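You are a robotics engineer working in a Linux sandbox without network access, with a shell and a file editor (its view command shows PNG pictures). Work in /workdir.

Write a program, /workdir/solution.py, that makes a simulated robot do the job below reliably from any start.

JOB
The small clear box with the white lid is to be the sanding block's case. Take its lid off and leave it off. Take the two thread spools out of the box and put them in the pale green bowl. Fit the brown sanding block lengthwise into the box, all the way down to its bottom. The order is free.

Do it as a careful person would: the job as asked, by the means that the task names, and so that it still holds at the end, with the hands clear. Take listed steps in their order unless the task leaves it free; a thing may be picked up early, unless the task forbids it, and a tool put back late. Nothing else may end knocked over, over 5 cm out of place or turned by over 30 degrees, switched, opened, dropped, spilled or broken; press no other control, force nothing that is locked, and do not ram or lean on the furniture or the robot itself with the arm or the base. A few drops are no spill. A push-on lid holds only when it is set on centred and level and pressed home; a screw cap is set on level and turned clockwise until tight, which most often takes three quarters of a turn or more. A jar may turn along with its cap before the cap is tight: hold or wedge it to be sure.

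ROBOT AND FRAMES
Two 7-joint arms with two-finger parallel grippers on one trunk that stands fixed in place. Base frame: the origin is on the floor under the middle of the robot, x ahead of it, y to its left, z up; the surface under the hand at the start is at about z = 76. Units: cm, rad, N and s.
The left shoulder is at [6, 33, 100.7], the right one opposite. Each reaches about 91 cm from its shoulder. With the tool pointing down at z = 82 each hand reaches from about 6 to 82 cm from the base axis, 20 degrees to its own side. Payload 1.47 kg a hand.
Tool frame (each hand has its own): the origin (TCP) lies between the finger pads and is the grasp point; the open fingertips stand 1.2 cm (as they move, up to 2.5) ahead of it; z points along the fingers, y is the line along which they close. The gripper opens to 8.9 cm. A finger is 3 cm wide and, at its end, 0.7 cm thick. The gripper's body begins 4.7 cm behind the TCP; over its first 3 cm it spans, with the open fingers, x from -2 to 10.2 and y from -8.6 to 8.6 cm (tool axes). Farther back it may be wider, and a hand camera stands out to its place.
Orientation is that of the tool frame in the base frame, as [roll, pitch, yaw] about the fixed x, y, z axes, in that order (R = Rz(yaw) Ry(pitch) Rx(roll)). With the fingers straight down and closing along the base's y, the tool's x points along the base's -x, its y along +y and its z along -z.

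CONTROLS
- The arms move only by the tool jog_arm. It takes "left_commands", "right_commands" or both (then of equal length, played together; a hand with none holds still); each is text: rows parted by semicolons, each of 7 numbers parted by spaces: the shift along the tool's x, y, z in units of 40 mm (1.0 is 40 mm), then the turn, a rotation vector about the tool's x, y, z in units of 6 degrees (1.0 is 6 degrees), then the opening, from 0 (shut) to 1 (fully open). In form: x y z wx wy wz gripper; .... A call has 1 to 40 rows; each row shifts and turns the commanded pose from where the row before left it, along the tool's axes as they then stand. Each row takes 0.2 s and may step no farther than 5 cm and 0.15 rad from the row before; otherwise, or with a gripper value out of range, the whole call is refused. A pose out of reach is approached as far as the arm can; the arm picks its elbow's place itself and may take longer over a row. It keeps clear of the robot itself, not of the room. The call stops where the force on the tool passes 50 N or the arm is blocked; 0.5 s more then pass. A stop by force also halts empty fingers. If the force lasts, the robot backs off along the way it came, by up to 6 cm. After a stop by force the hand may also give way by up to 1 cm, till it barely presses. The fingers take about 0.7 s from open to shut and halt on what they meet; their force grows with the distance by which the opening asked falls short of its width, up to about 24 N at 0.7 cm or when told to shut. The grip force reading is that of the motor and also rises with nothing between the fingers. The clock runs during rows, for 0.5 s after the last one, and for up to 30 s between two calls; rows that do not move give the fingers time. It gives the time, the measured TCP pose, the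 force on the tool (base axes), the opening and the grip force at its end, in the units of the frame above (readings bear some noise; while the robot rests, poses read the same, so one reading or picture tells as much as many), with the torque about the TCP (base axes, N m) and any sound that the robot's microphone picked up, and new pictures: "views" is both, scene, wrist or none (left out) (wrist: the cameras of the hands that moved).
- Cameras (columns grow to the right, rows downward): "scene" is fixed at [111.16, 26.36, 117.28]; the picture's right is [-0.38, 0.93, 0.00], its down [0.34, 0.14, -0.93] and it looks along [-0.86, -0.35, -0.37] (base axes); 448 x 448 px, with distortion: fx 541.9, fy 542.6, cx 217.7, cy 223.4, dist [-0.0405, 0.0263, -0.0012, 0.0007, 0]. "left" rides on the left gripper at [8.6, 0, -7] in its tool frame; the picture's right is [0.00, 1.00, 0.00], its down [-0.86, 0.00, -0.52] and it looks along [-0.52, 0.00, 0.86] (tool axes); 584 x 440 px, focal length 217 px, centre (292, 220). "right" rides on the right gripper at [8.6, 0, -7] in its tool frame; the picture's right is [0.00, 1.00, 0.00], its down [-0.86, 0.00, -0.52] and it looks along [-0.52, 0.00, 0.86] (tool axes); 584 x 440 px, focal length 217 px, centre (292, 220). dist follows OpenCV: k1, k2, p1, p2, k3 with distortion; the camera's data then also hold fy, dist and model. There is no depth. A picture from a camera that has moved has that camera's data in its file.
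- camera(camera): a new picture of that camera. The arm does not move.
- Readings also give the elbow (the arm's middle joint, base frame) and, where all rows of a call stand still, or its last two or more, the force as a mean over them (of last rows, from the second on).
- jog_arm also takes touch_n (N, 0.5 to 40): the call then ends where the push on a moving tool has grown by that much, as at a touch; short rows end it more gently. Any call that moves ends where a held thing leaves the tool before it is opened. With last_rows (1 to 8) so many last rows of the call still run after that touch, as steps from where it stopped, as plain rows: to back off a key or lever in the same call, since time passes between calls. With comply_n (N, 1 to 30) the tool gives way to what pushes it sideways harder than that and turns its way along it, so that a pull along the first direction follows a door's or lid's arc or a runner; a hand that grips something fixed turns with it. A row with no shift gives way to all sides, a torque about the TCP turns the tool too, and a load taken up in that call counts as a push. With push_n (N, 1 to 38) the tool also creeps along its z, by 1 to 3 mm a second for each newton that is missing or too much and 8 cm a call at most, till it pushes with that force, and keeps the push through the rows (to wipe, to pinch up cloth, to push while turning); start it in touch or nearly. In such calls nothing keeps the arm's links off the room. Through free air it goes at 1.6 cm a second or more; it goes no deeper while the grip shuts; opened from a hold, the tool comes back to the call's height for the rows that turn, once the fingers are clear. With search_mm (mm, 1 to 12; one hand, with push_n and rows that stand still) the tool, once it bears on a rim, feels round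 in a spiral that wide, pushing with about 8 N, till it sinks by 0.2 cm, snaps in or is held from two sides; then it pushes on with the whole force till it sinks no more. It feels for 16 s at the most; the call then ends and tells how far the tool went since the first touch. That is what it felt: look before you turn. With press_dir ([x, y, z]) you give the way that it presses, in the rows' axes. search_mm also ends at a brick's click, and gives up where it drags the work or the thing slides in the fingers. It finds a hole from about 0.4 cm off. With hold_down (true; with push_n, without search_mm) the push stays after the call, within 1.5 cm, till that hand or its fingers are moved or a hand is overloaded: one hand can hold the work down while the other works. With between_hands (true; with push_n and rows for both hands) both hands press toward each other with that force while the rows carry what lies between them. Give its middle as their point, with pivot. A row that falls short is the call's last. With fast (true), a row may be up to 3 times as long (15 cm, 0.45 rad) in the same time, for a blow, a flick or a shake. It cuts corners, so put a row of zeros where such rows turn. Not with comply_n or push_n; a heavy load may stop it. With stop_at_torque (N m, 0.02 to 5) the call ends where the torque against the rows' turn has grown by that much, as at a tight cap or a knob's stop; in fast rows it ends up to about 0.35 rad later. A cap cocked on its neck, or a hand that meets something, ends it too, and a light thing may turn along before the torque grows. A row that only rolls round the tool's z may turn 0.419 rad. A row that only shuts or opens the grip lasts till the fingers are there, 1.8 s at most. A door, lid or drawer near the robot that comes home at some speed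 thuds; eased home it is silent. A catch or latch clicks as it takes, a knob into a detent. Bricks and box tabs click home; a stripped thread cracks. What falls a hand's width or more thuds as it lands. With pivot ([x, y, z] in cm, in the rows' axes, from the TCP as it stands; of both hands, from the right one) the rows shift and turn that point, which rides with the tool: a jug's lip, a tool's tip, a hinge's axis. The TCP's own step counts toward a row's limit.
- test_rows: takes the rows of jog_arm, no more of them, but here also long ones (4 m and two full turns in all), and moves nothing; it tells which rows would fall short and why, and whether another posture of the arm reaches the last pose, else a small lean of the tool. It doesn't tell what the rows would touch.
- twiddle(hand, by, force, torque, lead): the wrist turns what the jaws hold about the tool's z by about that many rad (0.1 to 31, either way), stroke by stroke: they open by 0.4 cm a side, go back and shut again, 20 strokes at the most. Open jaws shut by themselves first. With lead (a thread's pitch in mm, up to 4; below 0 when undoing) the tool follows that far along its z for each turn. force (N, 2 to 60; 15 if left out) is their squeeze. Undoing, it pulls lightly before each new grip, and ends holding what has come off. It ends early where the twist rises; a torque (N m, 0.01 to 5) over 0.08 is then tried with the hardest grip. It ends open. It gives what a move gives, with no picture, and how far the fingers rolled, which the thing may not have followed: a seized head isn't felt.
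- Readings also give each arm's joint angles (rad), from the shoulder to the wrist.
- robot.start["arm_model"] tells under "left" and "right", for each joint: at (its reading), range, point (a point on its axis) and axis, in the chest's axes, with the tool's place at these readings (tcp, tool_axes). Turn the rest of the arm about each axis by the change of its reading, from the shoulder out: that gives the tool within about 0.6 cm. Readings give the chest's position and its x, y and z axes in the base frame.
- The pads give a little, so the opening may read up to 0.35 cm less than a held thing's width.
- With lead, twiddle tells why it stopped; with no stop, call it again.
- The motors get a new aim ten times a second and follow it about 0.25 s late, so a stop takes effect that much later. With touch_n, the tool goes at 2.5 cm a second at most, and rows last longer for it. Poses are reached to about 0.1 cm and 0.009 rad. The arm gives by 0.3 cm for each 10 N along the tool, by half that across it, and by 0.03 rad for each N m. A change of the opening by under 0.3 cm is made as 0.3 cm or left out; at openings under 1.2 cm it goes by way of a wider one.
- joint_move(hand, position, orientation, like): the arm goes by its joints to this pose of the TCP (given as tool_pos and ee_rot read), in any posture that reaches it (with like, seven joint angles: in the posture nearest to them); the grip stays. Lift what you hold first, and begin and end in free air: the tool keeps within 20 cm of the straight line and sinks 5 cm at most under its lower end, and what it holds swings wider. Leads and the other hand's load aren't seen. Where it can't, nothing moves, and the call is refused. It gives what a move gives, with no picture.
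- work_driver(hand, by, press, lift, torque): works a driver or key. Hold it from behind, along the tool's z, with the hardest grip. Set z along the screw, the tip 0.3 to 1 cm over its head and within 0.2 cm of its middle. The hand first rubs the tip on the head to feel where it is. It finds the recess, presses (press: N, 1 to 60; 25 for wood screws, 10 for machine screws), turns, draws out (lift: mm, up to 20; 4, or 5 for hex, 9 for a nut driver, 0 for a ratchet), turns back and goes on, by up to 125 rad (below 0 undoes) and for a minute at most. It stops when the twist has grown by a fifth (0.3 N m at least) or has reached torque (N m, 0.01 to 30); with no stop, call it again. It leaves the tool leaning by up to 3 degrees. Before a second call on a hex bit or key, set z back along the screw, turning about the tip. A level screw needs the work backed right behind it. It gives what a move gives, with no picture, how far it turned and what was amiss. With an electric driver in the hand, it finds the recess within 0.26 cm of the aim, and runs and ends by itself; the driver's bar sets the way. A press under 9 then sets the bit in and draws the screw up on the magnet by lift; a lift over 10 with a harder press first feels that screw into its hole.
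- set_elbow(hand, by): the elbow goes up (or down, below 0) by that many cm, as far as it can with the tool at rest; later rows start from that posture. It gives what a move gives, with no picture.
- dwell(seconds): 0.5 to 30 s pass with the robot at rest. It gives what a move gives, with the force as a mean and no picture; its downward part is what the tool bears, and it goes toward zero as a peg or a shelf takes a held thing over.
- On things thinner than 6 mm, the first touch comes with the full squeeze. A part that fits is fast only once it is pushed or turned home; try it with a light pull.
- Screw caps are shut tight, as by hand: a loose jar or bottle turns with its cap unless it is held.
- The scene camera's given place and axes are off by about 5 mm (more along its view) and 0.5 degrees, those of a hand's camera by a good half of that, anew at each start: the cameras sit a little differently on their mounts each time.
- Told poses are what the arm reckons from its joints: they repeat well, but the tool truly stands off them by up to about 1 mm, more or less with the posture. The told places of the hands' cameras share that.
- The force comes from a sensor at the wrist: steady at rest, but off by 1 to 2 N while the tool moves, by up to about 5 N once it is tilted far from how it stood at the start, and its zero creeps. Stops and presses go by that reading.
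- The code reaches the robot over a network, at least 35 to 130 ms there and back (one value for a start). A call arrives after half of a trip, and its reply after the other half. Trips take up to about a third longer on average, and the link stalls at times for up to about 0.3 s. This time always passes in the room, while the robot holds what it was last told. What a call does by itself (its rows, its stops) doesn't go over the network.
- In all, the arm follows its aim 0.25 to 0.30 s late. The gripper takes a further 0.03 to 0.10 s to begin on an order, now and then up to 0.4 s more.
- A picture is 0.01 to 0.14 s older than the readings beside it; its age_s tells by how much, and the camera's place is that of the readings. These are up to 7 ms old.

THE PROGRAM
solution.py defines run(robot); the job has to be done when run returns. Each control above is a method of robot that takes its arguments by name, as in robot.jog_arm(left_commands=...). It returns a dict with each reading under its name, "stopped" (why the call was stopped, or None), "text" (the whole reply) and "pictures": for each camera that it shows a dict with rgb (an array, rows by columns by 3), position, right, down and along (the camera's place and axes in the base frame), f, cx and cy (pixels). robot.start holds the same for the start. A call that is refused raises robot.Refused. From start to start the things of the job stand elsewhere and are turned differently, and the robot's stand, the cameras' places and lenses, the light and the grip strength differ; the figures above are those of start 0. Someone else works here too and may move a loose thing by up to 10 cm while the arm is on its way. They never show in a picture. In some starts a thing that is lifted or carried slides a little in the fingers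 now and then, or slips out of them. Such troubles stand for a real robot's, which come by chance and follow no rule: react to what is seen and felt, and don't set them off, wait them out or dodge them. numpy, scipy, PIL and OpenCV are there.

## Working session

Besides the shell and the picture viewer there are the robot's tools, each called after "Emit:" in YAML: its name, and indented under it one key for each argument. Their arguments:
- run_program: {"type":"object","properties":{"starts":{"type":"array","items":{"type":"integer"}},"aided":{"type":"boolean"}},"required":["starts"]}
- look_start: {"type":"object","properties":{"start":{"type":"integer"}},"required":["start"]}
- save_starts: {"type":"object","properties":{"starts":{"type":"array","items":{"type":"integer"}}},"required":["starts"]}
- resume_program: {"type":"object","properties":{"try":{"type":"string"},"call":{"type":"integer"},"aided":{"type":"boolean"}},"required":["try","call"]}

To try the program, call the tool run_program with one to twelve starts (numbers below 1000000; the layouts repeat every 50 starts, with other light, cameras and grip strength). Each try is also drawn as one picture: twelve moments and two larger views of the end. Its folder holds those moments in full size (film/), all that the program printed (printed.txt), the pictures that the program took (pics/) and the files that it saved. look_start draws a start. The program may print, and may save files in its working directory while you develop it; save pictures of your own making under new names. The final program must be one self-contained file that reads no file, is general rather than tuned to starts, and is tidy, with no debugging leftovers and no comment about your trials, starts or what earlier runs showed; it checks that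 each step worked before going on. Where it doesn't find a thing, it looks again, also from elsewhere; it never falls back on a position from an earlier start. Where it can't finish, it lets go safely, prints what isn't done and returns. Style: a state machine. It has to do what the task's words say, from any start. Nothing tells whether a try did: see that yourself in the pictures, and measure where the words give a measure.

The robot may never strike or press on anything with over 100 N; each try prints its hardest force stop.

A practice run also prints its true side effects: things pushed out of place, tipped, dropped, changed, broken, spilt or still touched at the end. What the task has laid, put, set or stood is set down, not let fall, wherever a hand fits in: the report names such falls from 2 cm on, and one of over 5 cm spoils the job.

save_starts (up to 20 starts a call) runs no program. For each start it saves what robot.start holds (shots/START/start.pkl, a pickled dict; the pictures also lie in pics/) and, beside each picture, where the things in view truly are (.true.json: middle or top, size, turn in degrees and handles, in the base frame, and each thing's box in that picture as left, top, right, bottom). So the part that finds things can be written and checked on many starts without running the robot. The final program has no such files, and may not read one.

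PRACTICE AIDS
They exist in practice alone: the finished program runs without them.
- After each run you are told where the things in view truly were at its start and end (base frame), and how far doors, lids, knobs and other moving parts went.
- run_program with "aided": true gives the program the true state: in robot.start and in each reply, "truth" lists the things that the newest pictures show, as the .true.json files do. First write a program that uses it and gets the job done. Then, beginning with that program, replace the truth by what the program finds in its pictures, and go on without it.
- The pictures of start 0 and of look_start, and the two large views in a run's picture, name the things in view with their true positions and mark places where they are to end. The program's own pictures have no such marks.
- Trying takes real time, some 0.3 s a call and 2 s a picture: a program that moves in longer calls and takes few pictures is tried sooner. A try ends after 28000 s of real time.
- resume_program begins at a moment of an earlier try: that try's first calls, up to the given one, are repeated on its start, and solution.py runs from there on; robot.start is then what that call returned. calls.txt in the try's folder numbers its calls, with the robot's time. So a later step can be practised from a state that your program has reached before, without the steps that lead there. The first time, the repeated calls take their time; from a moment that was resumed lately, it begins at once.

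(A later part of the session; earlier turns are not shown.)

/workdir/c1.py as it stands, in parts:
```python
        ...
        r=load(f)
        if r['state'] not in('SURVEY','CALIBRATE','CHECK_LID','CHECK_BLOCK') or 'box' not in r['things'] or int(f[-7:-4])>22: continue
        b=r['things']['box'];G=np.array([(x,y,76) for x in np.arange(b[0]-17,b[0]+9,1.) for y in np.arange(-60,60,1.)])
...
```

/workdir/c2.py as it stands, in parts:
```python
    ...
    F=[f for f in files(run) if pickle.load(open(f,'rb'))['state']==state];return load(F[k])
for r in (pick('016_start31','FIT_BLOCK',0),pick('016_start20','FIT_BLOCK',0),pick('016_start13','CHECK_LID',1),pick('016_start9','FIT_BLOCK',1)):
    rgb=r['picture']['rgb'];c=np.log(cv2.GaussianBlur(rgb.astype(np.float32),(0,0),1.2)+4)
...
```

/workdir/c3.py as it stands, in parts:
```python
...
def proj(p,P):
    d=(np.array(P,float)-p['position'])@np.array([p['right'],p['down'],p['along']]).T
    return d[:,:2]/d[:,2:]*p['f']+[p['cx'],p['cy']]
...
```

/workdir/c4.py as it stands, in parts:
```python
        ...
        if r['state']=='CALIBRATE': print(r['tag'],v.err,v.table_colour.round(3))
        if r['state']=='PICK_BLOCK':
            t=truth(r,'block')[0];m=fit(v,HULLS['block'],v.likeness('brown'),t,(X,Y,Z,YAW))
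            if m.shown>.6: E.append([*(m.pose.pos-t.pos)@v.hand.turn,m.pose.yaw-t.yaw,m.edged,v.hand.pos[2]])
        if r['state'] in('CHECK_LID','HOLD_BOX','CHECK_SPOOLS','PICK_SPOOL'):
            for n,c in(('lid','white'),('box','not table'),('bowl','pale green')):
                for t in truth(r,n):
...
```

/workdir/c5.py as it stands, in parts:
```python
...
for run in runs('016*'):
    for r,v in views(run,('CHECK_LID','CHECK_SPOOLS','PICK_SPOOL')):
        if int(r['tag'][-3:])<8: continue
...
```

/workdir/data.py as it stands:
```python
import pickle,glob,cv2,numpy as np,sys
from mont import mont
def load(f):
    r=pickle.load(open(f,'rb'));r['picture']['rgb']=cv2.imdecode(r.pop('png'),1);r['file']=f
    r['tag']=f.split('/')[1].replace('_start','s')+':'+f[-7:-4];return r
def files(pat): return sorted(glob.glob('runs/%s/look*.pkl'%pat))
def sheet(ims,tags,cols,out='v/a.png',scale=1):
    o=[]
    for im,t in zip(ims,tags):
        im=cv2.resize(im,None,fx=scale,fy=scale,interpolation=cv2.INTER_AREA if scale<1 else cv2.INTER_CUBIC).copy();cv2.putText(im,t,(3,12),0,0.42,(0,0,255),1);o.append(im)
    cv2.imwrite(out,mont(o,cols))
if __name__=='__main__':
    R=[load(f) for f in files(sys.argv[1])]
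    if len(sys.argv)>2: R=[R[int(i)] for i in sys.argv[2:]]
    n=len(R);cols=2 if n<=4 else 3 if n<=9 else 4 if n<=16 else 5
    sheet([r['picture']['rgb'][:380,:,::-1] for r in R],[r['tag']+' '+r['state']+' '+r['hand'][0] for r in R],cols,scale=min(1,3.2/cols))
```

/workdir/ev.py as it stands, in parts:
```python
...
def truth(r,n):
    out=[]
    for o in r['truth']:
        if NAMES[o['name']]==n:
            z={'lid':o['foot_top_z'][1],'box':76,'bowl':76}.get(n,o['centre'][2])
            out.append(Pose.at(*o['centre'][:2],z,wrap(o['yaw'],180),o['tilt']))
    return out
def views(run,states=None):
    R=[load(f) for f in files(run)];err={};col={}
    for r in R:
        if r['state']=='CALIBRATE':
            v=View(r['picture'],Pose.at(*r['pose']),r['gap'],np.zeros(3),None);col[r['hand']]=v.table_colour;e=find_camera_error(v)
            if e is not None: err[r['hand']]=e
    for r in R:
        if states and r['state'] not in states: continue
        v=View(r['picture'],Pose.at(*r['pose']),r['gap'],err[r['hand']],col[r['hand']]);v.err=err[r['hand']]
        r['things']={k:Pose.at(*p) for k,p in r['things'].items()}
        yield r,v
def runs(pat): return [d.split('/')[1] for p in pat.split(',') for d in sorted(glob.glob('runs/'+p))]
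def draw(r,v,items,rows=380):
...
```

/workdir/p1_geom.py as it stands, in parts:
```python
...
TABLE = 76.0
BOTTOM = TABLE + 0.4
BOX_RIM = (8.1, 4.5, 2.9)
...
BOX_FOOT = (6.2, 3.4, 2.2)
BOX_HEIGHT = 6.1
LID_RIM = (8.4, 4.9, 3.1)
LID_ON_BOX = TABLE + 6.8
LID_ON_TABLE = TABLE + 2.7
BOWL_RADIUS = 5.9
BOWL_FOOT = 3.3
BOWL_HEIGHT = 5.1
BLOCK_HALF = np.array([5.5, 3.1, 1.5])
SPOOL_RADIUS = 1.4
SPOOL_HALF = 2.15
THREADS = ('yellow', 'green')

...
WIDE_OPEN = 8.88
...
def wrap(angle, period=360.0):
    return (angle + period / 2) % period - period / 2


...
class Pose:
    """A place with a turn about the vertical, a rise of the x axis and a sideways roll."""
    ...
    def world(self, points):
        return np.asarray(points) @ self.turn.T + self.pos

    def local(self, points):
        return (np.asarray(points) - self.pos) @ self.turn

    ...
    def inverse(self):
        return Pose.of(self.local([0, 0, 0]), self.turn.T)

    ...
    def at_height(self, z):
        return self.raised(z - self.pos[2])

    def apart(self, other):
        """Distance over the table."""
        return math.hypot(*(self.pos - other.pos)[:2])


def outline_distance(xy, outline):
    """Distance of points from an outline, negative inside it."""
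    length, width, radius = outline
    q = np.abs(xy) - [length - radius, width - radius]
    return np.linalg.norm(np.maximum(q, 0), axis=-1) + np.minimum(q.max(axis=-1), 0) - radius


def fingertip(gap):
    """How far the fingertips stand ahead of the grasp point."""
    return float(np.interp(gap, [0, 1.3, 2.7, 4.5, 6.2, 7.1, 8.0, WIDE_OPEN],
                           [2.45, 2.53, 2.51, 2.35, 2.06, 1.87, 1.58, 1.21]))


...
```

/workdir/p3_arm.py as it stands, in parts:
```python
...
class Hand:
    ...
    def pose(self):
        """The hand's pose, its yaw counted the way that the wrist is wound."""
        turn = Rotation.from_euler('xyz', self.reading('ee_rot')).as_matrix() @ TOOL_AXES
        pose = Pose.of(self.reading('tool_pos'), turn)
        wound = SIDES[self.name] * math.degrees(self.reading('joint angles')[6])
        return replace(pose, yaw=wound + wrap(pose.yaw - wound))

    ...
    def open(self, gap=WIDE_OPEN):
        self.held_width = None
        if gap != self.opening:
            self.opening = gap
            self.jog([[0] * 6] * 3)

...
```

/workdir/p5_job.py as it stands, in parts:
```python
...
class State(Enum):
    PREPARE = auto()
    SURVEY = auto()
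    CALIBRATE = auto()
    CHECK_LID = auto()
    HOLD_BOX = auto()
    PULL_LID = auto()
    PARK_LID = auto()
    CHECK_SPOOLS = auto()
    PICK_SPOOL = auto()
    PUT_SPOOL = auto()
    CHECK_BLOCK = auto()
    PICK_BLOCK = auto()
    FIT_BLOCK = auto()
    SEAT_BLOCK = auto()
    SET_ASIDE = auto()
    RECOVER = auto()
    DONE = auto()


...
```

```bash
cd /workdir && cat > p2_see.py <<'E'
# ------------------------------------------------------------------------------ vision

def ramp(values, zero, one):
    return np.clip((values - zero) / (one - zero), 0, 1)


def ring(outline, z):
    """Points round an outline at a height."""
    length, width, radius = outline
    angles = np.radians(np.arange(0, 360, 15) + 7.5)
    outward = np.c_[np.cos(angles), np.sin(angles)]
    xy = np.sign(outward) * [length - radius, width - radius] + radius * outward
    return np.c_[xy, np.full(len(xy), z)]


def circle(radius, z):
    return ring((radius, radius, radius), z)


HULLS = {
    'box': np.r_[ring(BOX_RIM, BOX_HEIGHT), ring(BOX_FOOT, 0.2)],
    'lid': np.r_[ring(LID_RIM, -0.15), ring(LID_RIM, -1.1)],
    'bowl': np.r_[circle(BOWL_RADIUS, BOWL_HEIGHT), circle(BOWL_FOOT, 0)],
    'block': (BLOCK_HALF - 0.07) * list(product((-1, 1), repeat=3)),
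    'spool': np.r_[circle(SPOOL_RADIUS, -SPOOL_HALF), circle(SPOOL_RADIUS, SPOOL_HALF)],
    'thread': np.r_[circle(THREAD_RADIUS, -THREAD_HALF), circle(THREAD_RADIUS, THREAD_HALF)],
    'fingertip': np.array(list(product((-1.45, 1.45), (-0.38, 0.38), (0, 2.2)))),
}
ALL = X, Y, Z, YAW, LEAN, SIDE = range(6)
AREA_CORNER, AREA_SIZE = np.array([28.0, -70.0]), np.array([70, 140])


class View:
    """A hand camera's picture. Its colours are log ratios to green, less those of the table."""

    def __init__(self, picture, hand, gap, camera_error, table_colour):
        self.hand = hand
        self.eye = np.asarray(picture['position']) + hand.turn @ camera_error
        self.focal = picture['f']
        self.lens = (np.array([[self.focal, 0, picture['cx'] - 0.5],
                               [0, self.focal, picture['cy'] - 0.5], [0, 0, 1]])
                     @ [picture['right'], picture['down'], picture['along']])
        logs = np.log(cv2.GaussianBlur(picture['rgb'].astype(np.float32), (0, 0), 1.0) + 2)
        self.light = logs[..., 1]
        self.hidden = np.zeros(self.light.shape, np.uint8)
        self.hide_hand(gap)
        colour = logs[..., ::2] - logs[..., 1:2]
        self.table_colour = self.commonest(colour) if table_colour is None else table_colour
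        self.red, self.blue = cv2.split((colour - self.table_colour).astype(np.float32))

    def commonest(self, colour):
        values = cv2.blur(colour, (5, 5))[self.hidden == 0]
        edges = np.arange(-0.4, 0.4, 0.004)
        counts = cv2.GaussianBlur(np.histogram2d(*values.T, bins=[edges, edges])[0], (0, 0), 1.5)
        peak = edges[list(np.unravel_index(counts.argmax(), counts.shape))] + 0.002
        return values[np.abs(values - peak).max(axis=1) < 0.015].mean(axis=0)

    def hide(self, points):
        """Leave a convex body's part of the picture out of all fits."""
        cv2.fillConvexPoly(self.hidden, cv2.convexHull(self.project(points).astype(np.int32)), 1)

    def hide_hand(self, gap):
        tip = -fingertip(gap)
        finger = [(-0.1, tip - 0.2), (1.1, tip - 0.2), (-0.1, tip + 5), (1.8, tip + 5)]
        links = [(-0.1, tip + 3.6), (2.2, tip + 3.6), (-0.1, 6), (7, 6)]
        for sign, part in product((-1, 1), (finger, links)):
            self.hide(self.hand.world([(x, sign * (gap / 2 + y), z)
                                       for y, z in part for x in (-1.75, 1.75)]))
        self.hide(self.hand.world(list(product((-3, 3), (-9, 9), (3.0, 6)))))

    def project(self, points):
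        seen = (np.asarray(points) - self.eye) @ self.lens.T
        return seen[..., :2] / np.maximum(seen[..., 2:], 0.1)

    def masked(self, image):
        return np.where(self.hidden, np.nan, image).astype(np.float32)

    def sample(self, image, points):
        return sample(image, self.project(points))

    def level(self, image, z, cell):
        """An image as it lies on a level over the work area, with x down and y across."""
        steps = np.c_[[0, cell, 0], [cell, 0, 0], np.r_[AREA_CORNER, z] - self.eye]
        size = [round(length / cell) for length in AREA_SIZE[::-1]]
        return cv2.warpPerspective(image, self.lens @ steps, size, borderValue=math.nan,
                                   flags=cv2.INTER_LINEAR | cv2.WARP_INVERSE_MAP)

    def likeness(self, colour):
        """How much each pixel looks like a colour, from 0 to 1, and NaN where it is hidden."""
        image = 1.0
        for channel, ramps in zip((self.red, self.blue), COLOURS[colour]):
            for zero, one in ramps:
                image = image * ramp(channel, zero, one)
        return self.masked(image)

    @cached_property
    def clutter(self):
        tint = np.hypot(cv2.blur(self.red, (3, 3)), cv2.blur(self.blue, (3, 3))) / 0.04
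        grain = np.abs(self.light - cv2.GaussianBlur(self.light, (0, 0), 2)) / 0.04
        return self.masked(cv2.dilate(np.maximum(tint, grain), np.ones((3, 3))))

    def is_bare(self, points):
        return bool((self.sample(self.clutter, points) < 1).all())


# A colour is the ramps from unlike to like that bound its red, and those that bound its blue.
COLOURS = {
    'brown': ([(0.0, 0.08)], [(-0.12, -0.32)]),
    'white': ([(-0.085, -0.05), (0.05, 0.02)], [(-0.033, -0.058), (-0.2, -0.14)]),
    'pale green': ([(-0.03, -0.085)], [(0.05, 0.0)]),
    'green': ([(-0.12, -0.22)], [(-0.14, -0.3)]),
    'yellow': ([(-0.05, 0.05), (0.4, 0.3)], [(-0.55, -0.8)]),
    'clear': ([], [(-0.008, -0.022), (-0.068, -0.052)]),
    'not table': ([], [(-0.004, -0.03)]),
}


def sample(image, pixels):
    grid = np.asarray(pixels, np.float32)
    values = cv2.remap(image, grid.reshape(len(grid), -1, 2), None, cv2.INTER_LINEAR,
                       borderMode=cv2.BORDER_CONSTANT, borderValue=math.nan)
    return values.reshape(grid.shape[:-1])


def mean_seen(values, otherwise=0.0):
    seen = values[np.isfinite(values)]
    return float(seen.mean()) if len(seen) else otherwise


@dataclass(frozen=True)
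class Match:
    pose: Pose
    shown: float   # share of the silhouette's edge that is in sight
    edged: float   # share of that part which lies on an edge of the image
    filled: float  # mean of the image within the silhouette


def silhouette(view, hull, pose, count=96):
    """Points along a convex body's silhouette, in its own frame, with their outward normals."""
    pixels = view.project(pose.world(hull))
    corners = cv2.convexHull(pixels.astype(np.float32), returnPoints=False).ravel()
    nexts = np.roll(corners, -1)
    sides = pixels[nexts] - pixels[corners]
    lengths = np.linalg.norm(sides, axis=1) + 1e-6
    along = (np.arange(count) + 0.5) / count * lengths.sum()
    side = np.searchsorted(np.cumsum(lengths), along)
    left = ((np.cumsum(lengths)[side] - along) / lengths[side])[:, None]
    normals = (sides[:, ::-1] * [1, -1] / lengths[:, None])[side]
    return hull[corners[side]] * left + hull[nexts[side]] * (1 - left), normals


def find_edges(image, pixels, normals, reach):
    """Where the image falls most along each normal: offsets, and falls or NaN if hidden."""
    steps = np.arange(-reach - 4, reach + 5)
    profile = sample(image, pixels[:, None] + normals[:, None] * steps[:, None])
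    kernel = np.array([0.5, 1, 1, 0, -1, -1, -0.5]) / 2.5
    falls = np.lib.stride_tricks.sliding_window_view(profile, 7, axis=1) @ kernel
    hidden = np.isnan(falls[:, reach + 1])
    falls = np.nan_to_num(falls).clip(0)
    nearness = 1 - 0.3 * np.abs(steps[4:-4]) / reach
    best = (falls[:, 1:-1] * nearness).argmax(axis=1) + 1
    before, peak, after = (falls[np.arange(len(best)), best + k] for k in (-1, 0, 1))
    fine = 0.5 * (after - before) / np.maximum(2 * peak - before - after, 1e-3)
    return best - reach - 1 + fine.clip(-1, 1), np.where(hidden, np.nan, peak)


def fit(view, shape, image, pose, free, reach=1.5, frame=None):
    """Move a body's free coordinates until its silhouette lies on the edges of the image."""
    def placed(values):
        return Pose.at(*values) if frame is None else frame * Pose.at(*values)

    values = np.array([*pose.pos, pose.yaw, pose.lean, pose.side])
    nudges = np.diag([0.1, 0.1, 0.1, 1, 1, 1])[list(free)]
    scale = view.focal / np.linalg.norm(placed(values).pos - view.eye)
    for span in (reach, reach, 0.6 * reach, 0.4 * reach, 0.3, 0.25):
        span = int(np.clip(span * scale, 2, 45))
        points, normals = silhouette(view, HULLS[shape], placed(values))
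        pixels = view.project(placed(values).world(points))
        offsets, falls = find_edges(image, pixels, normals, span)
        slopes = np.array([((view.project(placed(values + nudge).world(points)) - pixels)
                            * normals).sum(axis=1) for nudge in nudges])
        change = np.zeros(len(free))
        for softness in (1.0, 0.4, 0.25):
            misses = (offsets - change @ slopes) / max(1.0, softness * span)
            weighted = slopes * np.nan_to_num(falls) ** 2 / (1 + misses ** 2) ** 2
            change = np.linalg.solve(weighted @ slopes.T + 0.02 * np.eye(len(free)),
                                     weighted @ offsets)
        values += change.clip(-25, 25) @ nudges
    points, normals = silhouette(view, HULLS[shape], placed(values))
    pixels = view.project(placed(values).world(points))
    _, falls = find_edges(image, pixels, normals, int(np.clip(0.15 * scale, 1, 5)))
    inside = pixels + (pixels.mean(axis=0) - pixels) * np.reshape([0.15, 0.35, 0.6], (3, 1, 1))
    return Match(Pose.at(*values), np.isfinite(falls).mean(), mean_seen(ramp(falls, 0.15, 0.45)),
                 mean_seen(sample(image, inside)))


def best_match(matches, edged, filled=0.7, shown=0.4):
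    """The pose of the best among the matches that are good enough, or None."""
    good = [m for m in matches if m.edged > edged and m.filled > filled and m.shown > shown]
    return max(good, key=lambda m: m.edged + 0.3 * m.shown).pose if good else None


def peaks(score, least, apart, most):
    """The cells of the highest peaks of a score, so many cells apart."""
    score, cells = np.nan_to_num(score), []
    while len(cells) < most and score.max() > least:
        row, column = np.unravel_index(score.argmax(), score.shape)
        cells.append((row, column))
        cv2.circle(score, (int(column), int(row)), apart, 0, -1)
    return cells


def search(view, image, outline, z, most=3):
    """Poses on a level where an outline is best filled by the image and stands out from it."""
    cell = 0.5
    level = np.nan_to_num(view.level(image, z, cell), nan=0.3)
    span = np.arange(-22, 23) * cell
    around = np.stack(np.meshgrid(span, span, [0], indexing='ij'), -1)[:, :, 0]
    yaws = [0] if outline[0] == outline[2] else range(-90, 90, 15)
    scores = []
    for yaw in yaws:
        distance = outline_distance(Pose.at(0, 0, 0, yaw).local(around)[..., :2], outline)
        inside, border = distance < 0, (distance > 0) & (distance < 2)
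        scores.append(cv2.filter2D(level, -1, inside / inside.sum() - border / border.sum()))
    turn = np.argmax(scores, axis=0)
    return [Pose.at(*(AREA_CORNER + np.multiply(at, cell)), z, yaws[turn[at]])
            for at in peaks(np.max(scores, axis=0), 0.25, round(1.5 * outline[1] / cell), most)]


def turned_like(pose, before):
    """Of a pose and the same turned by half, the one that is nearer to an earlier pose."""
    if pose is None or abs(wrap(pose.yaw - (before.yaw if before else 0))) <= 90:
        return pose
    return Pose(pose.pos, wrap(pose.yaw + 180), -pose.lean, -pose.side)


def find_camera_error(view):
    """How far the camera is from its told place, in the hand's frame, by the open fingertips."""
    brightness = np.exp(view.light)
    dark = ramp(brightness / cv2.dilate(brightness, np.ones((31, 31))), 0.85, 0.35)
    tips = np.array([(0, sign * (WIDE_OPEN / 2 + 0.5), -fingertip(WIDE_OPEN)) for sign in (-1, 1)])
    told = view.hand.local(view.eye)
    rays = []
    for tip in tips:
        seeds = [Pose(tip + [x, y, 0]) for x, y in product((-0.6, 0, 0.6), repeat=2)]
        seen = best_match([fit(view, 'fingertip', dark, seed, (X, Y), 0.6, view.hand)
                           for seed in seeds], edged=0.4, filled=0.3)
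        if seen is None:
            return None
        rays.append(seen.pos - told)
    across = [np.eye(3) - np.outer(ray, ray) / (ray @ ray) for ray in rays]
    error = np.linalg.solve(sum(across), sum(a @ tip for a, tip in zip(across, tips))) - told
    return error if np.linalg.norm(error) < 2 else None


def find_bowl(view, before):
    image = view.likeness('pale green')
    seeds = [before] if before else []
    seeds += search(view, image, (BOWL_RADIUS,) * 3, TABLE + BOWL_HEIGHT)
    return best_match([fit(view, 'bowl', image, seed.at_height(TABLE), (X, Y)) for seed in seeds],
                      edged=0.7, shown=0.25)


def find_box(view, before):
    image, white = view.likeness('not table'), view.likeness('white')
    seeds = [before] if before else []
    seeds += search(view, view.likeness('clear'), BOX_RIM, TABLE + BOX_HEIGHT)
    matches = [fit(view, 'box', image, seed.at_height(TABLE), (X, Y, YAW), reach)
               for seed in seeds for reach in (0.6, 1.5)]
    return turned_like(best_match(matches, edged=0.5, filled=0.6, shown=0.2), None)


def find_lid(view, before):
    """The lid, level on the box or on the table, or else tilted."""
    image = view.likeness('white')
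    seeds = [before] if before else []
    for z in (LID_ON_BOX, LID_ON_TABLE):
        seeds += search(view, image, LID_RIM, z, most=2)
    lid = best_match([fit(view, 'lid', image, seed, (X, Y, YAW)) for seed in seeds], edged=0.85)
    lid = lid or best_match([fit(view, 'lid', image, replace(seed, side=side), ALL, 2.5)
                             for seed in seeds for side in (-30, 0, 30)], edged=0.7)
    return turned_like(lid, None)


def find_block(view, before):
    """The block, flat on the table, or else in any pose."""
    image = view.likeness('brown')
    seeds = [before] if before else []
    seeds += search(view, image, (*BLOCK_HALF[:2], 0), TABLE + 2 * BLOCK_HALF[2])
    flat = [Pose(seed.pos, seed.yaw).at_height(TABLE + BLOCK_HALF[2]) for seed in seeds]
    block = best_match([fit(view, 'block', image, seed, (X, Y, YAW)) for seed in flat], edged=0.85)
    block = block or best_match([fit(view, 'block', image, replace(seed, side=side), ALL, 2.5)
                                 for seed in seeds for side in (-45, 0, 45, 90)], edged=0.8)
    return turned_like(block, before)


def find_held_block(view, held):
    """The block's pose in the frame of the hand that holds it."""
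    held = Pose(held.pos * [1, 0, 1], lean=held.lean)
    match = fit(view, 'block', view.likeness('brown'), held, (X, Z, LEAN), frame=view.hand)
    return best_match([match], edged=0.6, shown=0.3)


def spool_holes(view, flange):
    """Poses of standing spools under the dark holes that have a flange's colour round them."""
    cell, top = 0.12, BOTTOM + 2 * SPOOL_HALF - 0.1
    light = np.nan_to_num(view.level(view.masked(view.light), top, cell))
    holes = cv2.morphologyEx(light, cv2.MORPH_BLACKHAT, np.ones((9, 9), np.uint8))
    tint = cv2.blur(np.nan_to_num(view.level(flange, top, cell)), (17, 17))
    score = cv2.GaussianBlur(ramp(holes, 0.1, 0.7), (0, 0), 2) * ramp(tint, 0.2, 0.5)
    return [Pose.at(*(AREA_CORNER + np.multiply(at, cell)), top - SPOOL_HALF)
            for at in peaks(score, 0.15, 10, 12)]


def spool_likeness(view, pose, thread, flange):
    """How well the thread, the near end and the surroundings of a spool show at a pose."""
    toward = pose.local(view.eye) / np.linalg.norm(pose.local(view.eye))
    side_on, end_on = math.hypot(*toward[:2]), abs(toward[2])
    body = np.concatenate([circle(THREAD_RADIUS, z) for z in (-1.2, -0.4, 0.4, 1.2)])
    body = body[body[:, :2] @ toward[:2] >= 0.6 * THREAD_RADIUS * side_on]
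    end = np.concatenate([circle(r, math.copysign(SPOOL_HALF, toward[2])) for r in (0.8, 1.05)])
    shade = view.sample(view.light, pose.world(end))
    even = ramp(mean_seen(np.abs(shade - np.roll(shade, 2)), 1.0), 0.12, 0.05)
    parts = [mean_seen(view.sample(thread, pose.world(body))),
             mean_seen(view.sample(flange, pose.world(end))) * even]
    around = pose.world(silhouette(view, 1.35 * HULLS['spool'], pose)[0])
    return (np.average(parts, weights=[2 * max(0.0, side_on - 0.25), max(0.0, end_on - 0.4)])
            - mean_seen(view.sample(thread, around)))


def find_spool(view, colour):
    """A spool that stands, with no lean, or lies along its yaw."""
    thread, flange = view.likeness(colour), view.likeness(FLANGES[colour])
    seeds = search(view, thread, (THREAD_HALF, THREAD_RADIUS, 0), BOTTOM + SPOOL_RADIUS - 0.2)
    poses = spool_holes(view, flange)
    poses += [fit(view, 'thread', thread, replace(seed, yaw=seed.yaw + turn, lean=90),
                  (X, Y, YAW), 0.8).pose for seed in seeds for turn in (0, 60, 120)]
    scores = [spool_likeness(view, pose, thread, flange) for pose in poses]
    view.spool_scores = sorted(zip(scores, range(99), poses))[::-1]
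    return poses[int(np.argmax(scores))] if poses and max(scores) > 0.55 else None


def locate(view, name, before):
    """Where a view shows a thing, or None. Its earlier pose, if any, is tried among others."""
    if name in THREADS:
        return turned_like(find_spool(view, name), before)
    finders = {'box': find_box, 'lid': find_lid, 'bowl': find_bowl, 'block': find_block}
    return finders[name](view, before)


E
python - <<'E'
g=open('/workdir/p1_geom.py').read()
g=g.replace("THREADS = ('yellow', 'green')","THREAD_RADIUS = 1.25\nTHREAD_HALF = 1.75\nTHREADS = ('yellow', 'green')\nFLANGES = {'yellow': 'brown', 'green': 'white'}")
open('/workdir/p1_geom.py','w').write(g)
E
cat > c6.py <<'E'
from ev import *
# all finders on all looks against the truth:  python c6.py RUNS names
import collections
names=sys.argv[2].split(',');S=collections.defaultdict(list);bad=[];T=0
def spool_truth(r,v,n):
    t=truth(r,'spool')
    return t
for run in runs(sys.argv[1]):
    opened=False;seenhold=False
    for r,v in views(run):
        st=r['state']
        if st=='CALIBRATE': continue
        seenhold|=st=='HOLD_BOX';opened=seenhold and st!='HOLD_BOX'
        if r['held'] is not None:
            if st=='FIT_BLOCK':
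                if 'held' not in r['things']:
                    t=truth(r,'block')[0];h=v.hand.inverse()*t
                    c=[fit(v,'block',v.likeness('brown'),Pose(h.pos*[1,0,1],lean=l),(X,Z,LEAN),frame=v.hand) for l in range(-45,46,15)]
                    h=max(c,key=lambda m:m.edged).pose
                v.hide((v.hand*h).world(HULLS['block']*1.08))
            else: v.hide(v.hand.world(HULLS['spool']*1.2+[0,0,-2.5]))
        for n in names:
            if n in('box',*THREADS) and not opened: continue
            if n=='block' and st=='FIT_BLOCK': continue
            need={'box':('CHECK_LID','FIT_BLOCK'),'lid':('SURVEY','CHECK_LID','HOLD_BOX'),'bowl':('SURVEY','CHECK_SPOOLS','PUT_SPOOL'),'block':('SURVEY','CHECK_BLOCK','PICK_BLOCK')}.get(n,('CHECK_LID','CHECK_SPOOLS','PICK_SPOOL'))
            t0=time.time();p=locate(v,n,r['things'].get(n) if len(sys.argv)<4 else None);T=max(T,time.time()-t0)
            ts=truth(r,'spool' if n in THREADS else n)
            if n in THREADS:
                if len(ts)==2: ts=[ts[THREADS.index(n)]]
                elif ts and THREADS[1-THREADS.index(n)] in r['things'] and r['things'][THREADS[1-THREADS.index(n)]].apart(ts[0])<1: ts=[]
            t=ts[0] if ts else None
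            if p is None:
                if t is not None and st in need and (n not in THREADS or t.apart(Pose(v.eye))<14): bad.append((r,v,n,p,t,'miss'))
            elif t is None or p.apart(t)>(0.6 if st in need else 1.5) or (n in THREADS and abs(abs(p.lean)-abs(wrap(t.lean,180)))>45):
                if not(n in THREADS and t is not None and t.pos[2]>79.5): bad.append((r,v,n,p,t,'false' if t is None else 'off %.1f'%p.apart(t)))
            elif st in need: S[n,st].append([*(p.pos-t.pos),0 if n in('bowl',*THREADS) else wrap(p.yaw-t.yaw,180)])
for k,s in sorted(S.items()): print(k,len(s),np.mean(s,0),np.std(s,0),np.abs(s).max(0))
print('slowest',round(T,2),'bad',len(bad),collections.Counter((b[2],b[0]['state'],b[5][:3]) for b in bad))
if bad:
    B=bad[::max(1,len(bad)//12)][:12];sh=lambda n:'spool' if n in THREADS else n
    sheet([draw(r,v,[(sh(n),t,(0,255,0)),(sh(n),p,(0,0,255))]) for r,v,n,p,t,w in B],['%s %s %s %s'%(r['tag'],r['state'],n,w) for r,v,n,p,t,w in B],3 if len(B)>4 else 2,scale=.8)
E
time python -W ignore c6.py '016*' box,lid,bowl,block
```

```text
('block', 'CHECK_BLOCK') 32 [ 0.16 -0.02 -0.45 -0.2 ] [0.19 0.13 0.58 0.69] [0.46 0.29 1.2  1.32]
('block', 'PICK_BLOCK') 28 [ 0.07 -0.03  0.    0.02] [0.13 0.13 0.   0.38] [0.22 0.27 0.   0.76]
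('block', 'SURVEY') 15 [ 0.08 -0.    0.    0.13] [0.32 0.15 0.   0.45] [0.54 0.35 0.   0.81]
('bowl', 'CHECK_SPOOLS') 45 [ 0.19 -0.04  0.    0.  ] [0.16 0.07 0.   0.  ] [0.43 0.19 0.   0.  ]
('bowl', 'PUT_SPOOL') 40 [ 0.27 -0.03  0.    0.  ] [0.09 0.14 0.   0.  ] [0.42 0.37 0.   0.  ]
('bowl', 'SURVEY') 15 [ 0.17 -0.02  0.    0.  ] [0.24 0.15 0.   0.  ] [0.56 0.31 0.   0.  ]
('box', 'CHECK_LID') 24 [ 0.14 -0.03  0.   -0.26] [0.17 0.07 0.   0.72] [0.42 0.18 0.   1.72]
('box', 'FIT_BLOCK') 22 [ 0.23 -0.03  0.    0.29] [0.09 0.11 0.   0.87] [0.4  0.27 0.   3.02]
('lid', 'CHECK_LID') 34 [ 0.18 -0.05  0.   -0.18] [0.2  0.15 0.   0.38] [0.44 0.37 0.   0.94]
('lid', 'HOLD_BOX') 40 [ 0.3  -0.07  0.    0.05] [0.12 0.04 0.   0.25] [0.42 0.17 0.   0.6 ]
('lid', 'SURVEY') 11 [ 0.14  0.01  0.   -0.38] [0.12 0.17 0.   0.32] [0.28 0.37 0.   0.89]
slowest 0.28 bad 50 Counter({('block', 'PUT_SPOOL', 'off'): 15, ('block', 'PICK_SPOOL', 'off'): 12, ('block', 'HOLD_BOX', 'off'): 9, ('lid', 'SURVEY', 'off'): 4, ('block', 'CHECK_SPOOLS', 'off'): 3, ('block', 'CHECK_BLOCK', 'off'): 2, ('box', 'PUT_SPOOL', 'off'): 2, ('lid', 'PUT_SPOOL', 'off'): 1, ('bowl', 'CHECK_SPOOLS', 'mis'): 1, ('lid', 'CHECK_BLOCK', 'fal'): 1})
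real	1m45.234s
user	1m44.686s
sys	0m0.536s
```

View /workdir/v/a.png

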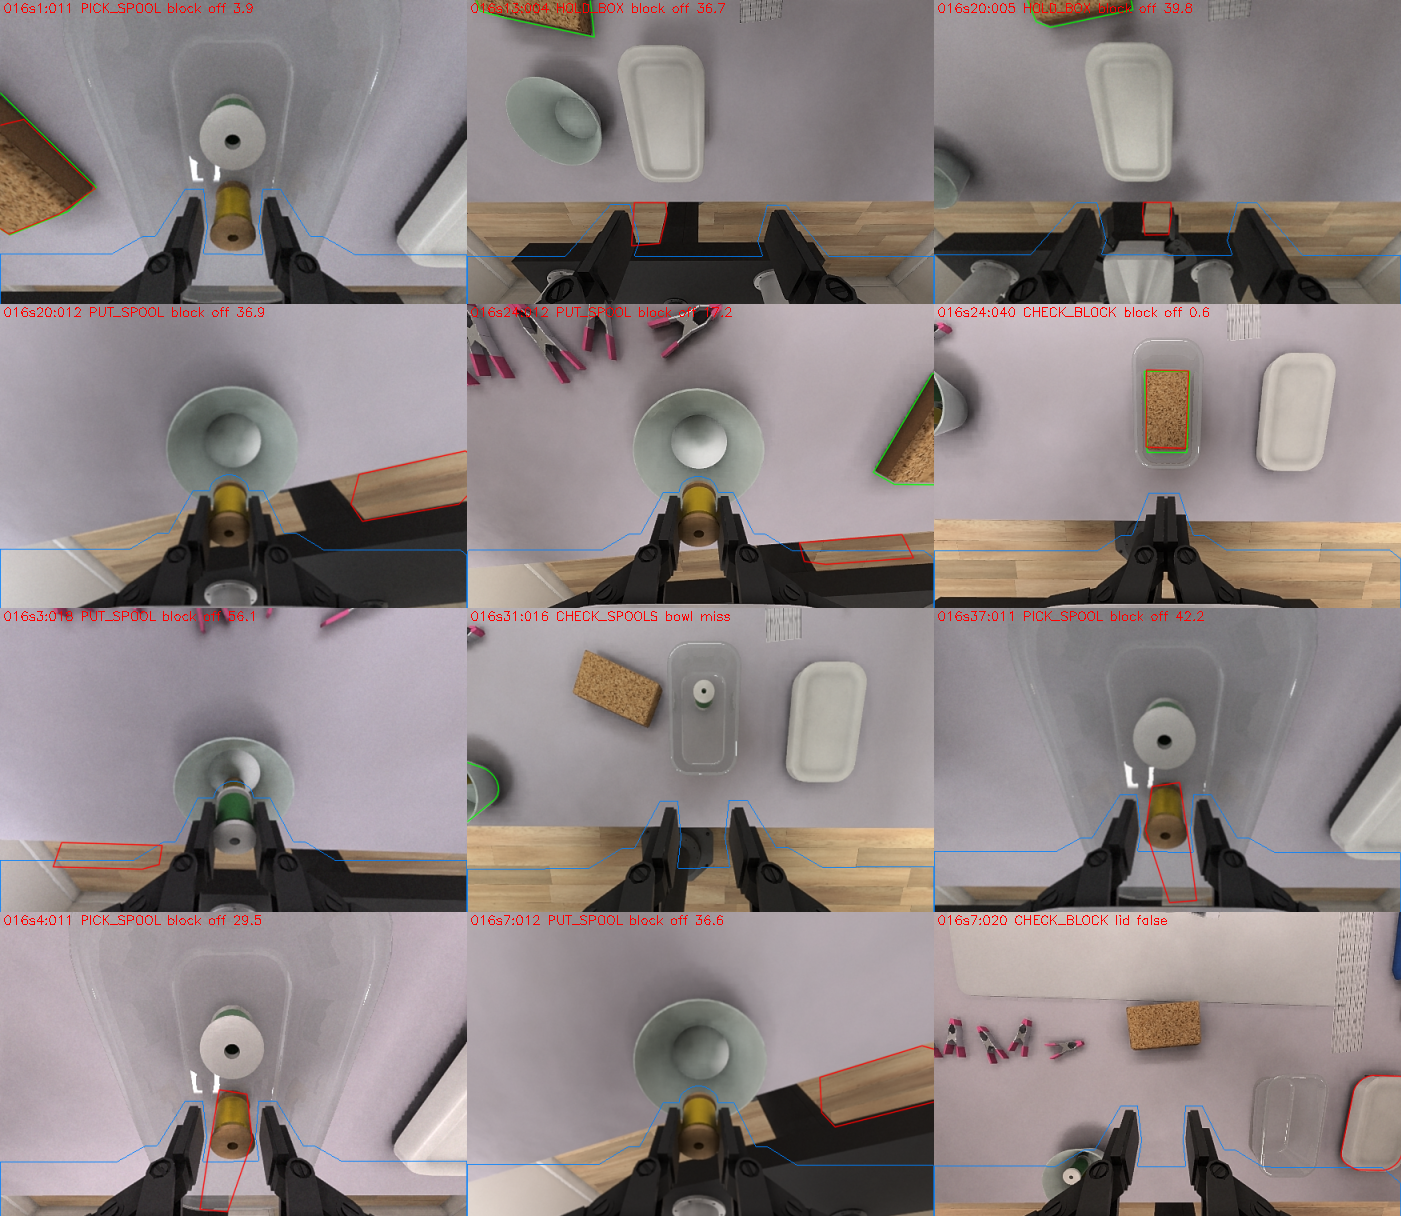

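```bash
cd /workdir && cat > c7.py <<'E'
from ev import *
A=[];B=[]
for run in runs('016*'):
    for r,v in views(run,('SURVEY','CHECK_BLOCK','PICK_BLOCK','FIT_BLOCK')):
        g=np.abs(v.light-cv2.GaussianBlur(v.light,(0,0),2))
        t=truth(r,'block')[0];t=Pose(t.pos,t.yaw)
        m=np.zeros(g.shape,np.uint8);cv2.fillConvexPoly(m,cv2.convexHull(v.project(t.world(HULLS['block']*.7)).astype(np.int32)),1)
        A.append((r['state'],np.median(g[m>0])))
        cv2.fillConvexPoly(m,cv2.convexHull(v.project(t.world(HULLS['block']*1.7)).astype(np.int32)),1)
        f=cv2.erode(((v.likeness('brown')>.5)&(m==0)).astype(np.uint8),np.ones((9,9)))>0
        if f.sum()>500: B.append(np.median(g[f]))
for s in set(a[0] for a in A): print(s,np.percentile([a[1] for a in A if a[0]==s],[0,10,50,100])*100)
print(np.percentile(B,[0,50,90,100])*100)
E
python c7.py
```

```text
FIT_BLOCK [3.1  3.13 3.4  4.56]
CHECK_BLOCK [2.25 2.38 3.01 3.89]
PICK_BLOCK [2.64 2.91 3.63 4.36]
SURVEY [1.49 1.63 2.   2.28]
[0.65 0.92 1.34 2.45]
```

```bash
cd /workdir && python - <<'E'
s=open('p2_see.py').read()
s=s.replace("product((-1.45, 1.45), (-0.38, 0.38), (0, 2.2))","product((-1.28, 1.28), (-0.38, 0.38), (0, 2.2))")
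s=s.replace('''        return bool((self.sample(self.clutter, points) < 1).all())
''','''        return bool((self.sample(self.clutter, points) < 1).all())

    def is_over_table(self, pose):
        """Whether the table shows to the sides of a pose, and not the floor."""
        row = [(pose.pos[0], pose.pos[1] + y, TABLE) for y in range(-30, 31)]
        return mean_seen(ramp(self.sample(self.clutter, row), 0.7, 0.5)) > 0.12
''')
s=s.replace('''    return [Pose.at(*(AREA_CORNER + np.multiply(at, cell)), z, yaws[turn[at]])
            for at in peaks(np.max(scores, axis=0), 0.25, round(1.5 * outline[1] / cell), most)]
''','''    poses = [Pose.at(*(AREA_CORNER + np.multiply(at, cell)), z, yaws[turn[at]])
             for at in peaks(np.max(scores, axis=0), 0.25, round(1.5 * outline[1] / cell), 12)]
    return [pose for pose in poses if view.is_over_table(pose)][:most]
''')
open('p2_see.py','w').write(s)
s=open('c6.py').read()
s=s.replace("(0.6 if st in need else 1.5)","(0.7 if st in need else 7)")
open('c6.py','w').write(s)
E
time python -W ignore c6.py '016*' box,lid,bowl,block noprior
```

```text
('block', 'CHECK_BLOCK') 34 [ 0.02 -0.03 -0.54 -0.15] [0.23 0.12 0.58 0.71] [0.51 0.28 1.2  1.34]
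('block', 'PICK_BLOCK') 28 [-0.01 -0.06 -0.01  0.06] [0.13 0.09 0.07 0.39] [0.34 0.28 0.36 0.74]
('block', 'SURVEY') 13 [-0.02 -0.02  0.    0.16] [0.26 0.15 0.   0.61] [0.63 0.37 0.   1.19]
('bowl', 'CHECK_SPOOLS') 45 [ 0.01 -0.04  0.    0.  ] [0.18 0.07 0.   0.  ] [0.36 0.19 0.   0.  ]
('bowl', 'PUT_SPOOL') 33 [ 0.13 -0.03  0.    0.  ] [0.11 0.08 0.   0.  ] [0.3  0.18 0.   0.  ]
('bowl', 'SURVEY') 15 [ 0.01 -0.05  0.    0.  ] [0.25 0.14 0.   0.  ] [0.43 0.33 0.   0.  ]
('box', 'CHECK_LID') 22 [-0.03 -0.02  0.   -0.18] [0.19 0.07 0.   0.67] [0.48 0.18 0.   1.7 ]
('box', 'FIT_BLOCK') 9 [0.08 0.03 0.   0.23] [0.09 0.1  0.   0.35] [0.2  0.2  0.   0.81]
('lid', 'CHECK_LID') 34 [ 0.   -0.02  0.   -0.18] [0.21 0.16 0.   0.37] [0.54 0.32 0.   0.91]
('lid', 'HOLD_BOX') 40 [ 0.15 -0.07  0.    0.04] [0.13 0.05 0.   0.24] [0.39 0.17 0.   0.6 ]
('lid', 'SURVEY') 11 [-0.02  0.04  0.   -0.39] [0.13 0.17 0.   0.33] [0.28 0.31 0.   0.95]
slowest 0.26 bad 37 Counter({('box', 'FIT_BLOCK', 'mis'): 13, ('bowl', 'PUT_SPOOL', 'mis'): 7, ('lid', 'SURVEY', 'off'): 4, ('block', 'PICK_SPOOL', 'off'): 3, ('block', 'HOLD_BOX', 'off'): 2, ('block', 'PUT_SPOOL', 'off'): 2, ('box', 'CHECK_LID', 'mis'): 2, ('block', 'SURVEY', 'off'): 2, ('bowl', 'CHECK_SPOOLS', 'mis'): 1, ('lid', 'CHECK_BLOCK', 'fal'): 1})
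real	1m36.406s
user	1m35.916s
sys	0m0.576s
```

View /workdir/v/a.png

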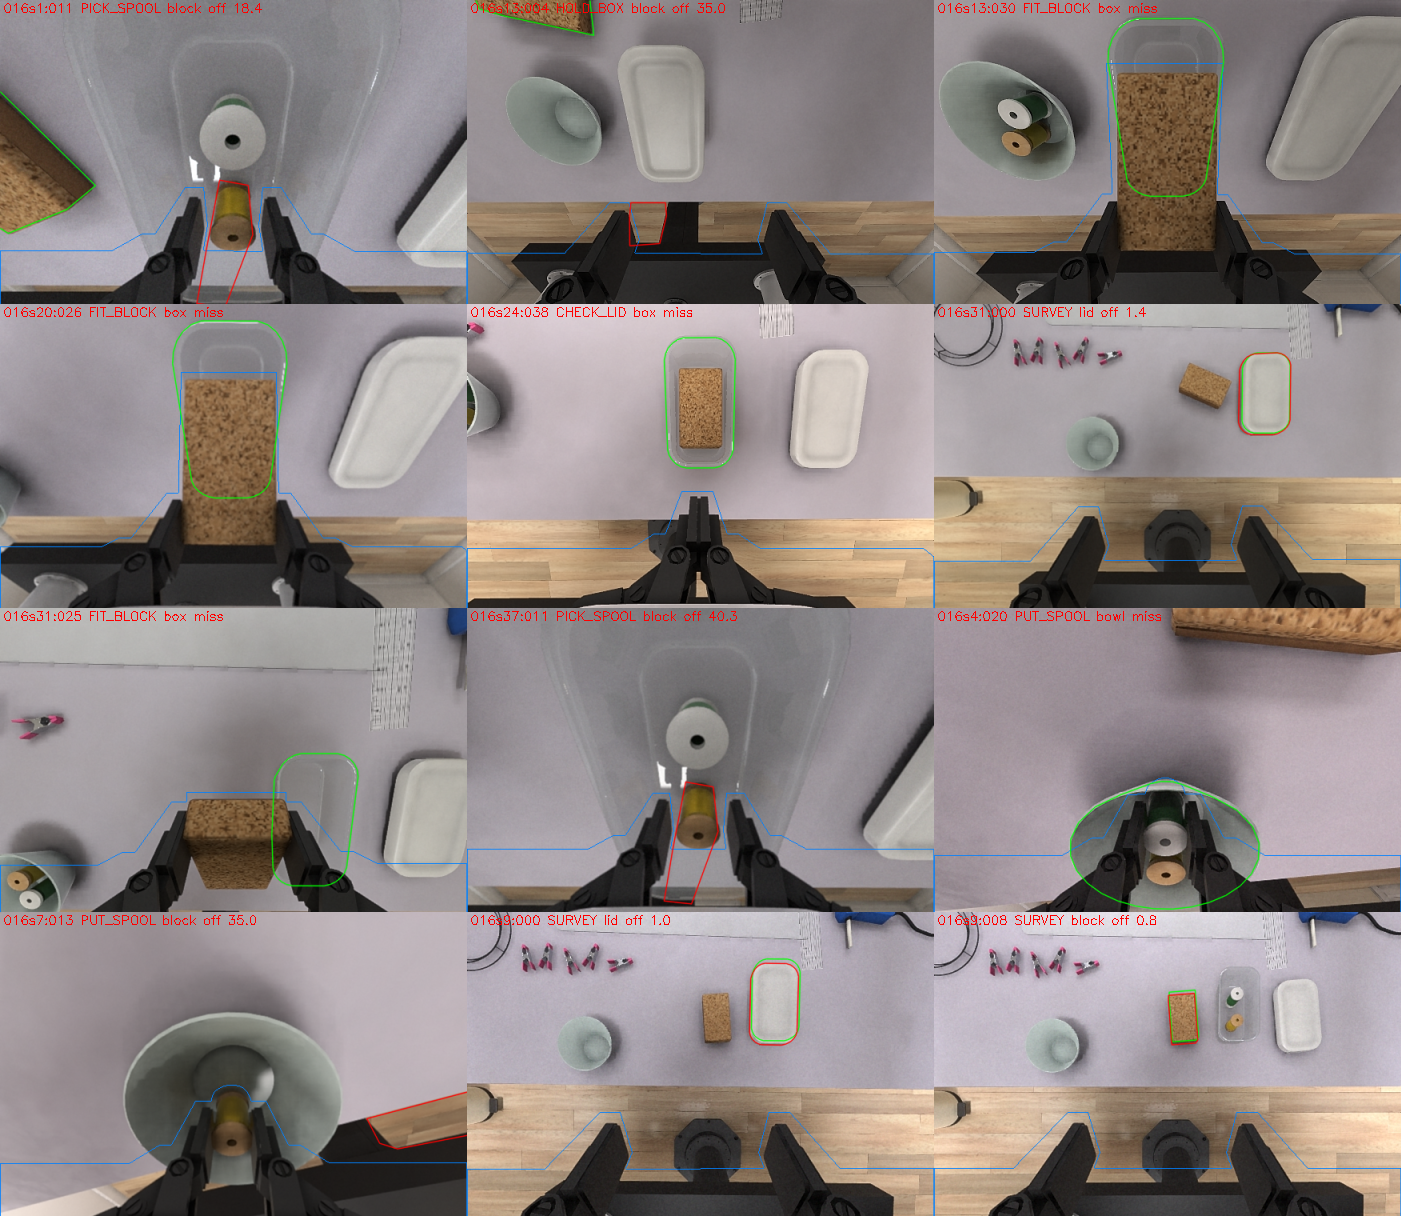

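```bash
cd /workdir && python - <<'E'
s=open('p2_see.py').read()
a=s.index("def find_box(");b=s.index("def find_held_block")
s=s[:a]+'''def find_box(view, before):
    image = view.likeness('not table')
    opaque = np.maximum(view.likeness('white'), view.likeness('pale green'))
    seeds = [before] if before else []
    seeds += search(view, image * (1 - cv2.erode(opaque, np.ones((5, 5)))), BOX_RIM,
                    TABLE + BOX_HEIGHT - 1, most=4)
    matches = [fit(view, 'box', image, seed.at_height(TABLE), (X, Y, YAW), reach)
               for seed in seeds for reach in (0.6, 1.5)]
    return turned_like(best_match(matches, edged=0.55, filled=0.6, shown=0.2), None)


def fit_at_rest(view, shape, image, level_seeds, free_seeds):
    """A pose in which a body lies level, or a free one if that fits clearly better."""
    matches = [fit(view, shape, image, seed, (X, Y, YAW)) for seed in level_seeds]
    for seed in [] if best_match(matches, edged=0.88) else free_seeds:
        match = fit(view, shape, image, seed, ALL, reach=2.5)
        lowest = match.pose.world(HULLS[shape])[:, 2].min() - TABLE
        if match.shown > 0.7 and -1 < lowest < BOX_HEIGHT + 2.5:
            matches.append(replace(match, edged=match.edged - 0.15))
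    return best_match(matches, edged=0.62)


def find_lid(view, before):
    image = view.likeness('white')
    heights = (LID_ON_BOX, LID_ON_TABLE)
    seeds = [seed for z in heights for seed in search(view, image, LID_RIM, z, most=2)]
    level = seeds + [Pose(before.pos, before.yaw).at_height(z) for z in heights if before]
    tilted = [replace(seed, side=side) for seed in seeds for side in (-30, 0, 30)]
    return turned_like(fit_at_rest(view, 'lid', image, level, tilted + [before] * bool(before)), None)


def find_block(view, before):
    image = view.likeness('brown')
    seeds = [before] if before else []
    seeds += search(view, image, (*BLOCK_HALF[:2], 0), TABLE + 2 * BLOCK_HALF[2])
    level = [Pose(seed.pos, seed.yaw).at_height(TABLE + BLOCK_HALF[2]) for seed in seeds]
    tilted = [replace(seed, side=seed.side + side) for seed in seeds for side in (-45, 0, 45, 90)]
    return turned_like(fit_at_rest(view, 'block', image, level, tilted), before)


'''+s[b:]
s=s.replace("    'clear': ([], [(-0.008, -0.022), (-0.068, -0.052)]),\n","")
open('p2_see.py','w').write(s)
E
(python -W ignore c6.py '016*' box,lid,block noprior | tail -1) ; python -W ignore c6.py '016*' yellow,green
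```

```text
slowest 0.18 bad 23 Counter({('box', 'FIT_BLOCK', 'mis'): 12, ('lid', 'SURVEY', 'off'): 4, ('block', 'SURVEY', 'off'): 2, ('block', 'HOLD_BOX', 'off'): 1, ('block', 'PUT_SPOOL', 'off'): 1, ('box', 'CHECK_LID', 'mis'): 1, ('block', 'PICK_BLOCK', 'mis'): 1, ('lid', 'CHECK_BLOCK', 'fal'): 1})
('green', 'CHECK_LID') 13 [ 0.03  0.01 -0.05  0.  ] [0.16 0.1  0.   0.  ] [0.32 0.16 0.05 0.  ]
('green', 'CHECK_SPOOLS') 29 [ 0.01 -0.05 -0.05  0.  ] [0.16 0.1  0.   0.  ] [0.3  0.36 0.05 0.  ]
('green', 'PICK_SPOOL') 41 [-0.05 -0.01 -0.05  0.  ] [0.13 0.08 0.   0.  ] [0.38 0.3  0.05 0.  ]
('yellow', 'CHECK_LID') 14 [ 0.02 -0.01 -0.05  0.  ] [0.16 0.11 0.   0.  ] [0.36 0.28 0.05 0.  ]
('yellow', 'CHECK_SPOOLS') 37 [-0.02 -0.03 -0.05  0.  ] [0.16 0.09 0.   0.  ] [0.36 0.24 0.05 0.  ]
('yellow', 'PICK_SPOOL') 21 [-0.16 -0.02 -0.05  0.  ] [0.11 0.06 0.   0.  ] [0.4  0.16 0.05 0.  ]
slowest 0.17 bad 53 Counter({('green', 'CHECK_BLOCK', 'off'): 10, ('green', 'CHECK_LID', 'off'): 7, ('yellow', 'PICK_BLOCK', 'off'): 6, ('green', 'PICK_BLOCK', 'off'): 6, ('yellow', 'CHECK_BLOCK', 'off'): 6, ('yellow', 'FIT_BLOCK', 'off'): 5, ('yellow', 'CHECK_LID', 'off'): 4, ('green', 'PICK_SPOOL', 'mis'): 3, ('yellow', 'PICK_SPOOL', 'off'): 2, ('yellow', 'PUT_SPOOL', 'off'): 2, ('yellow', 'SURVEY', 'off'): 1, ('green', 'FIT_BLOCK', 'off'): 1})
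```

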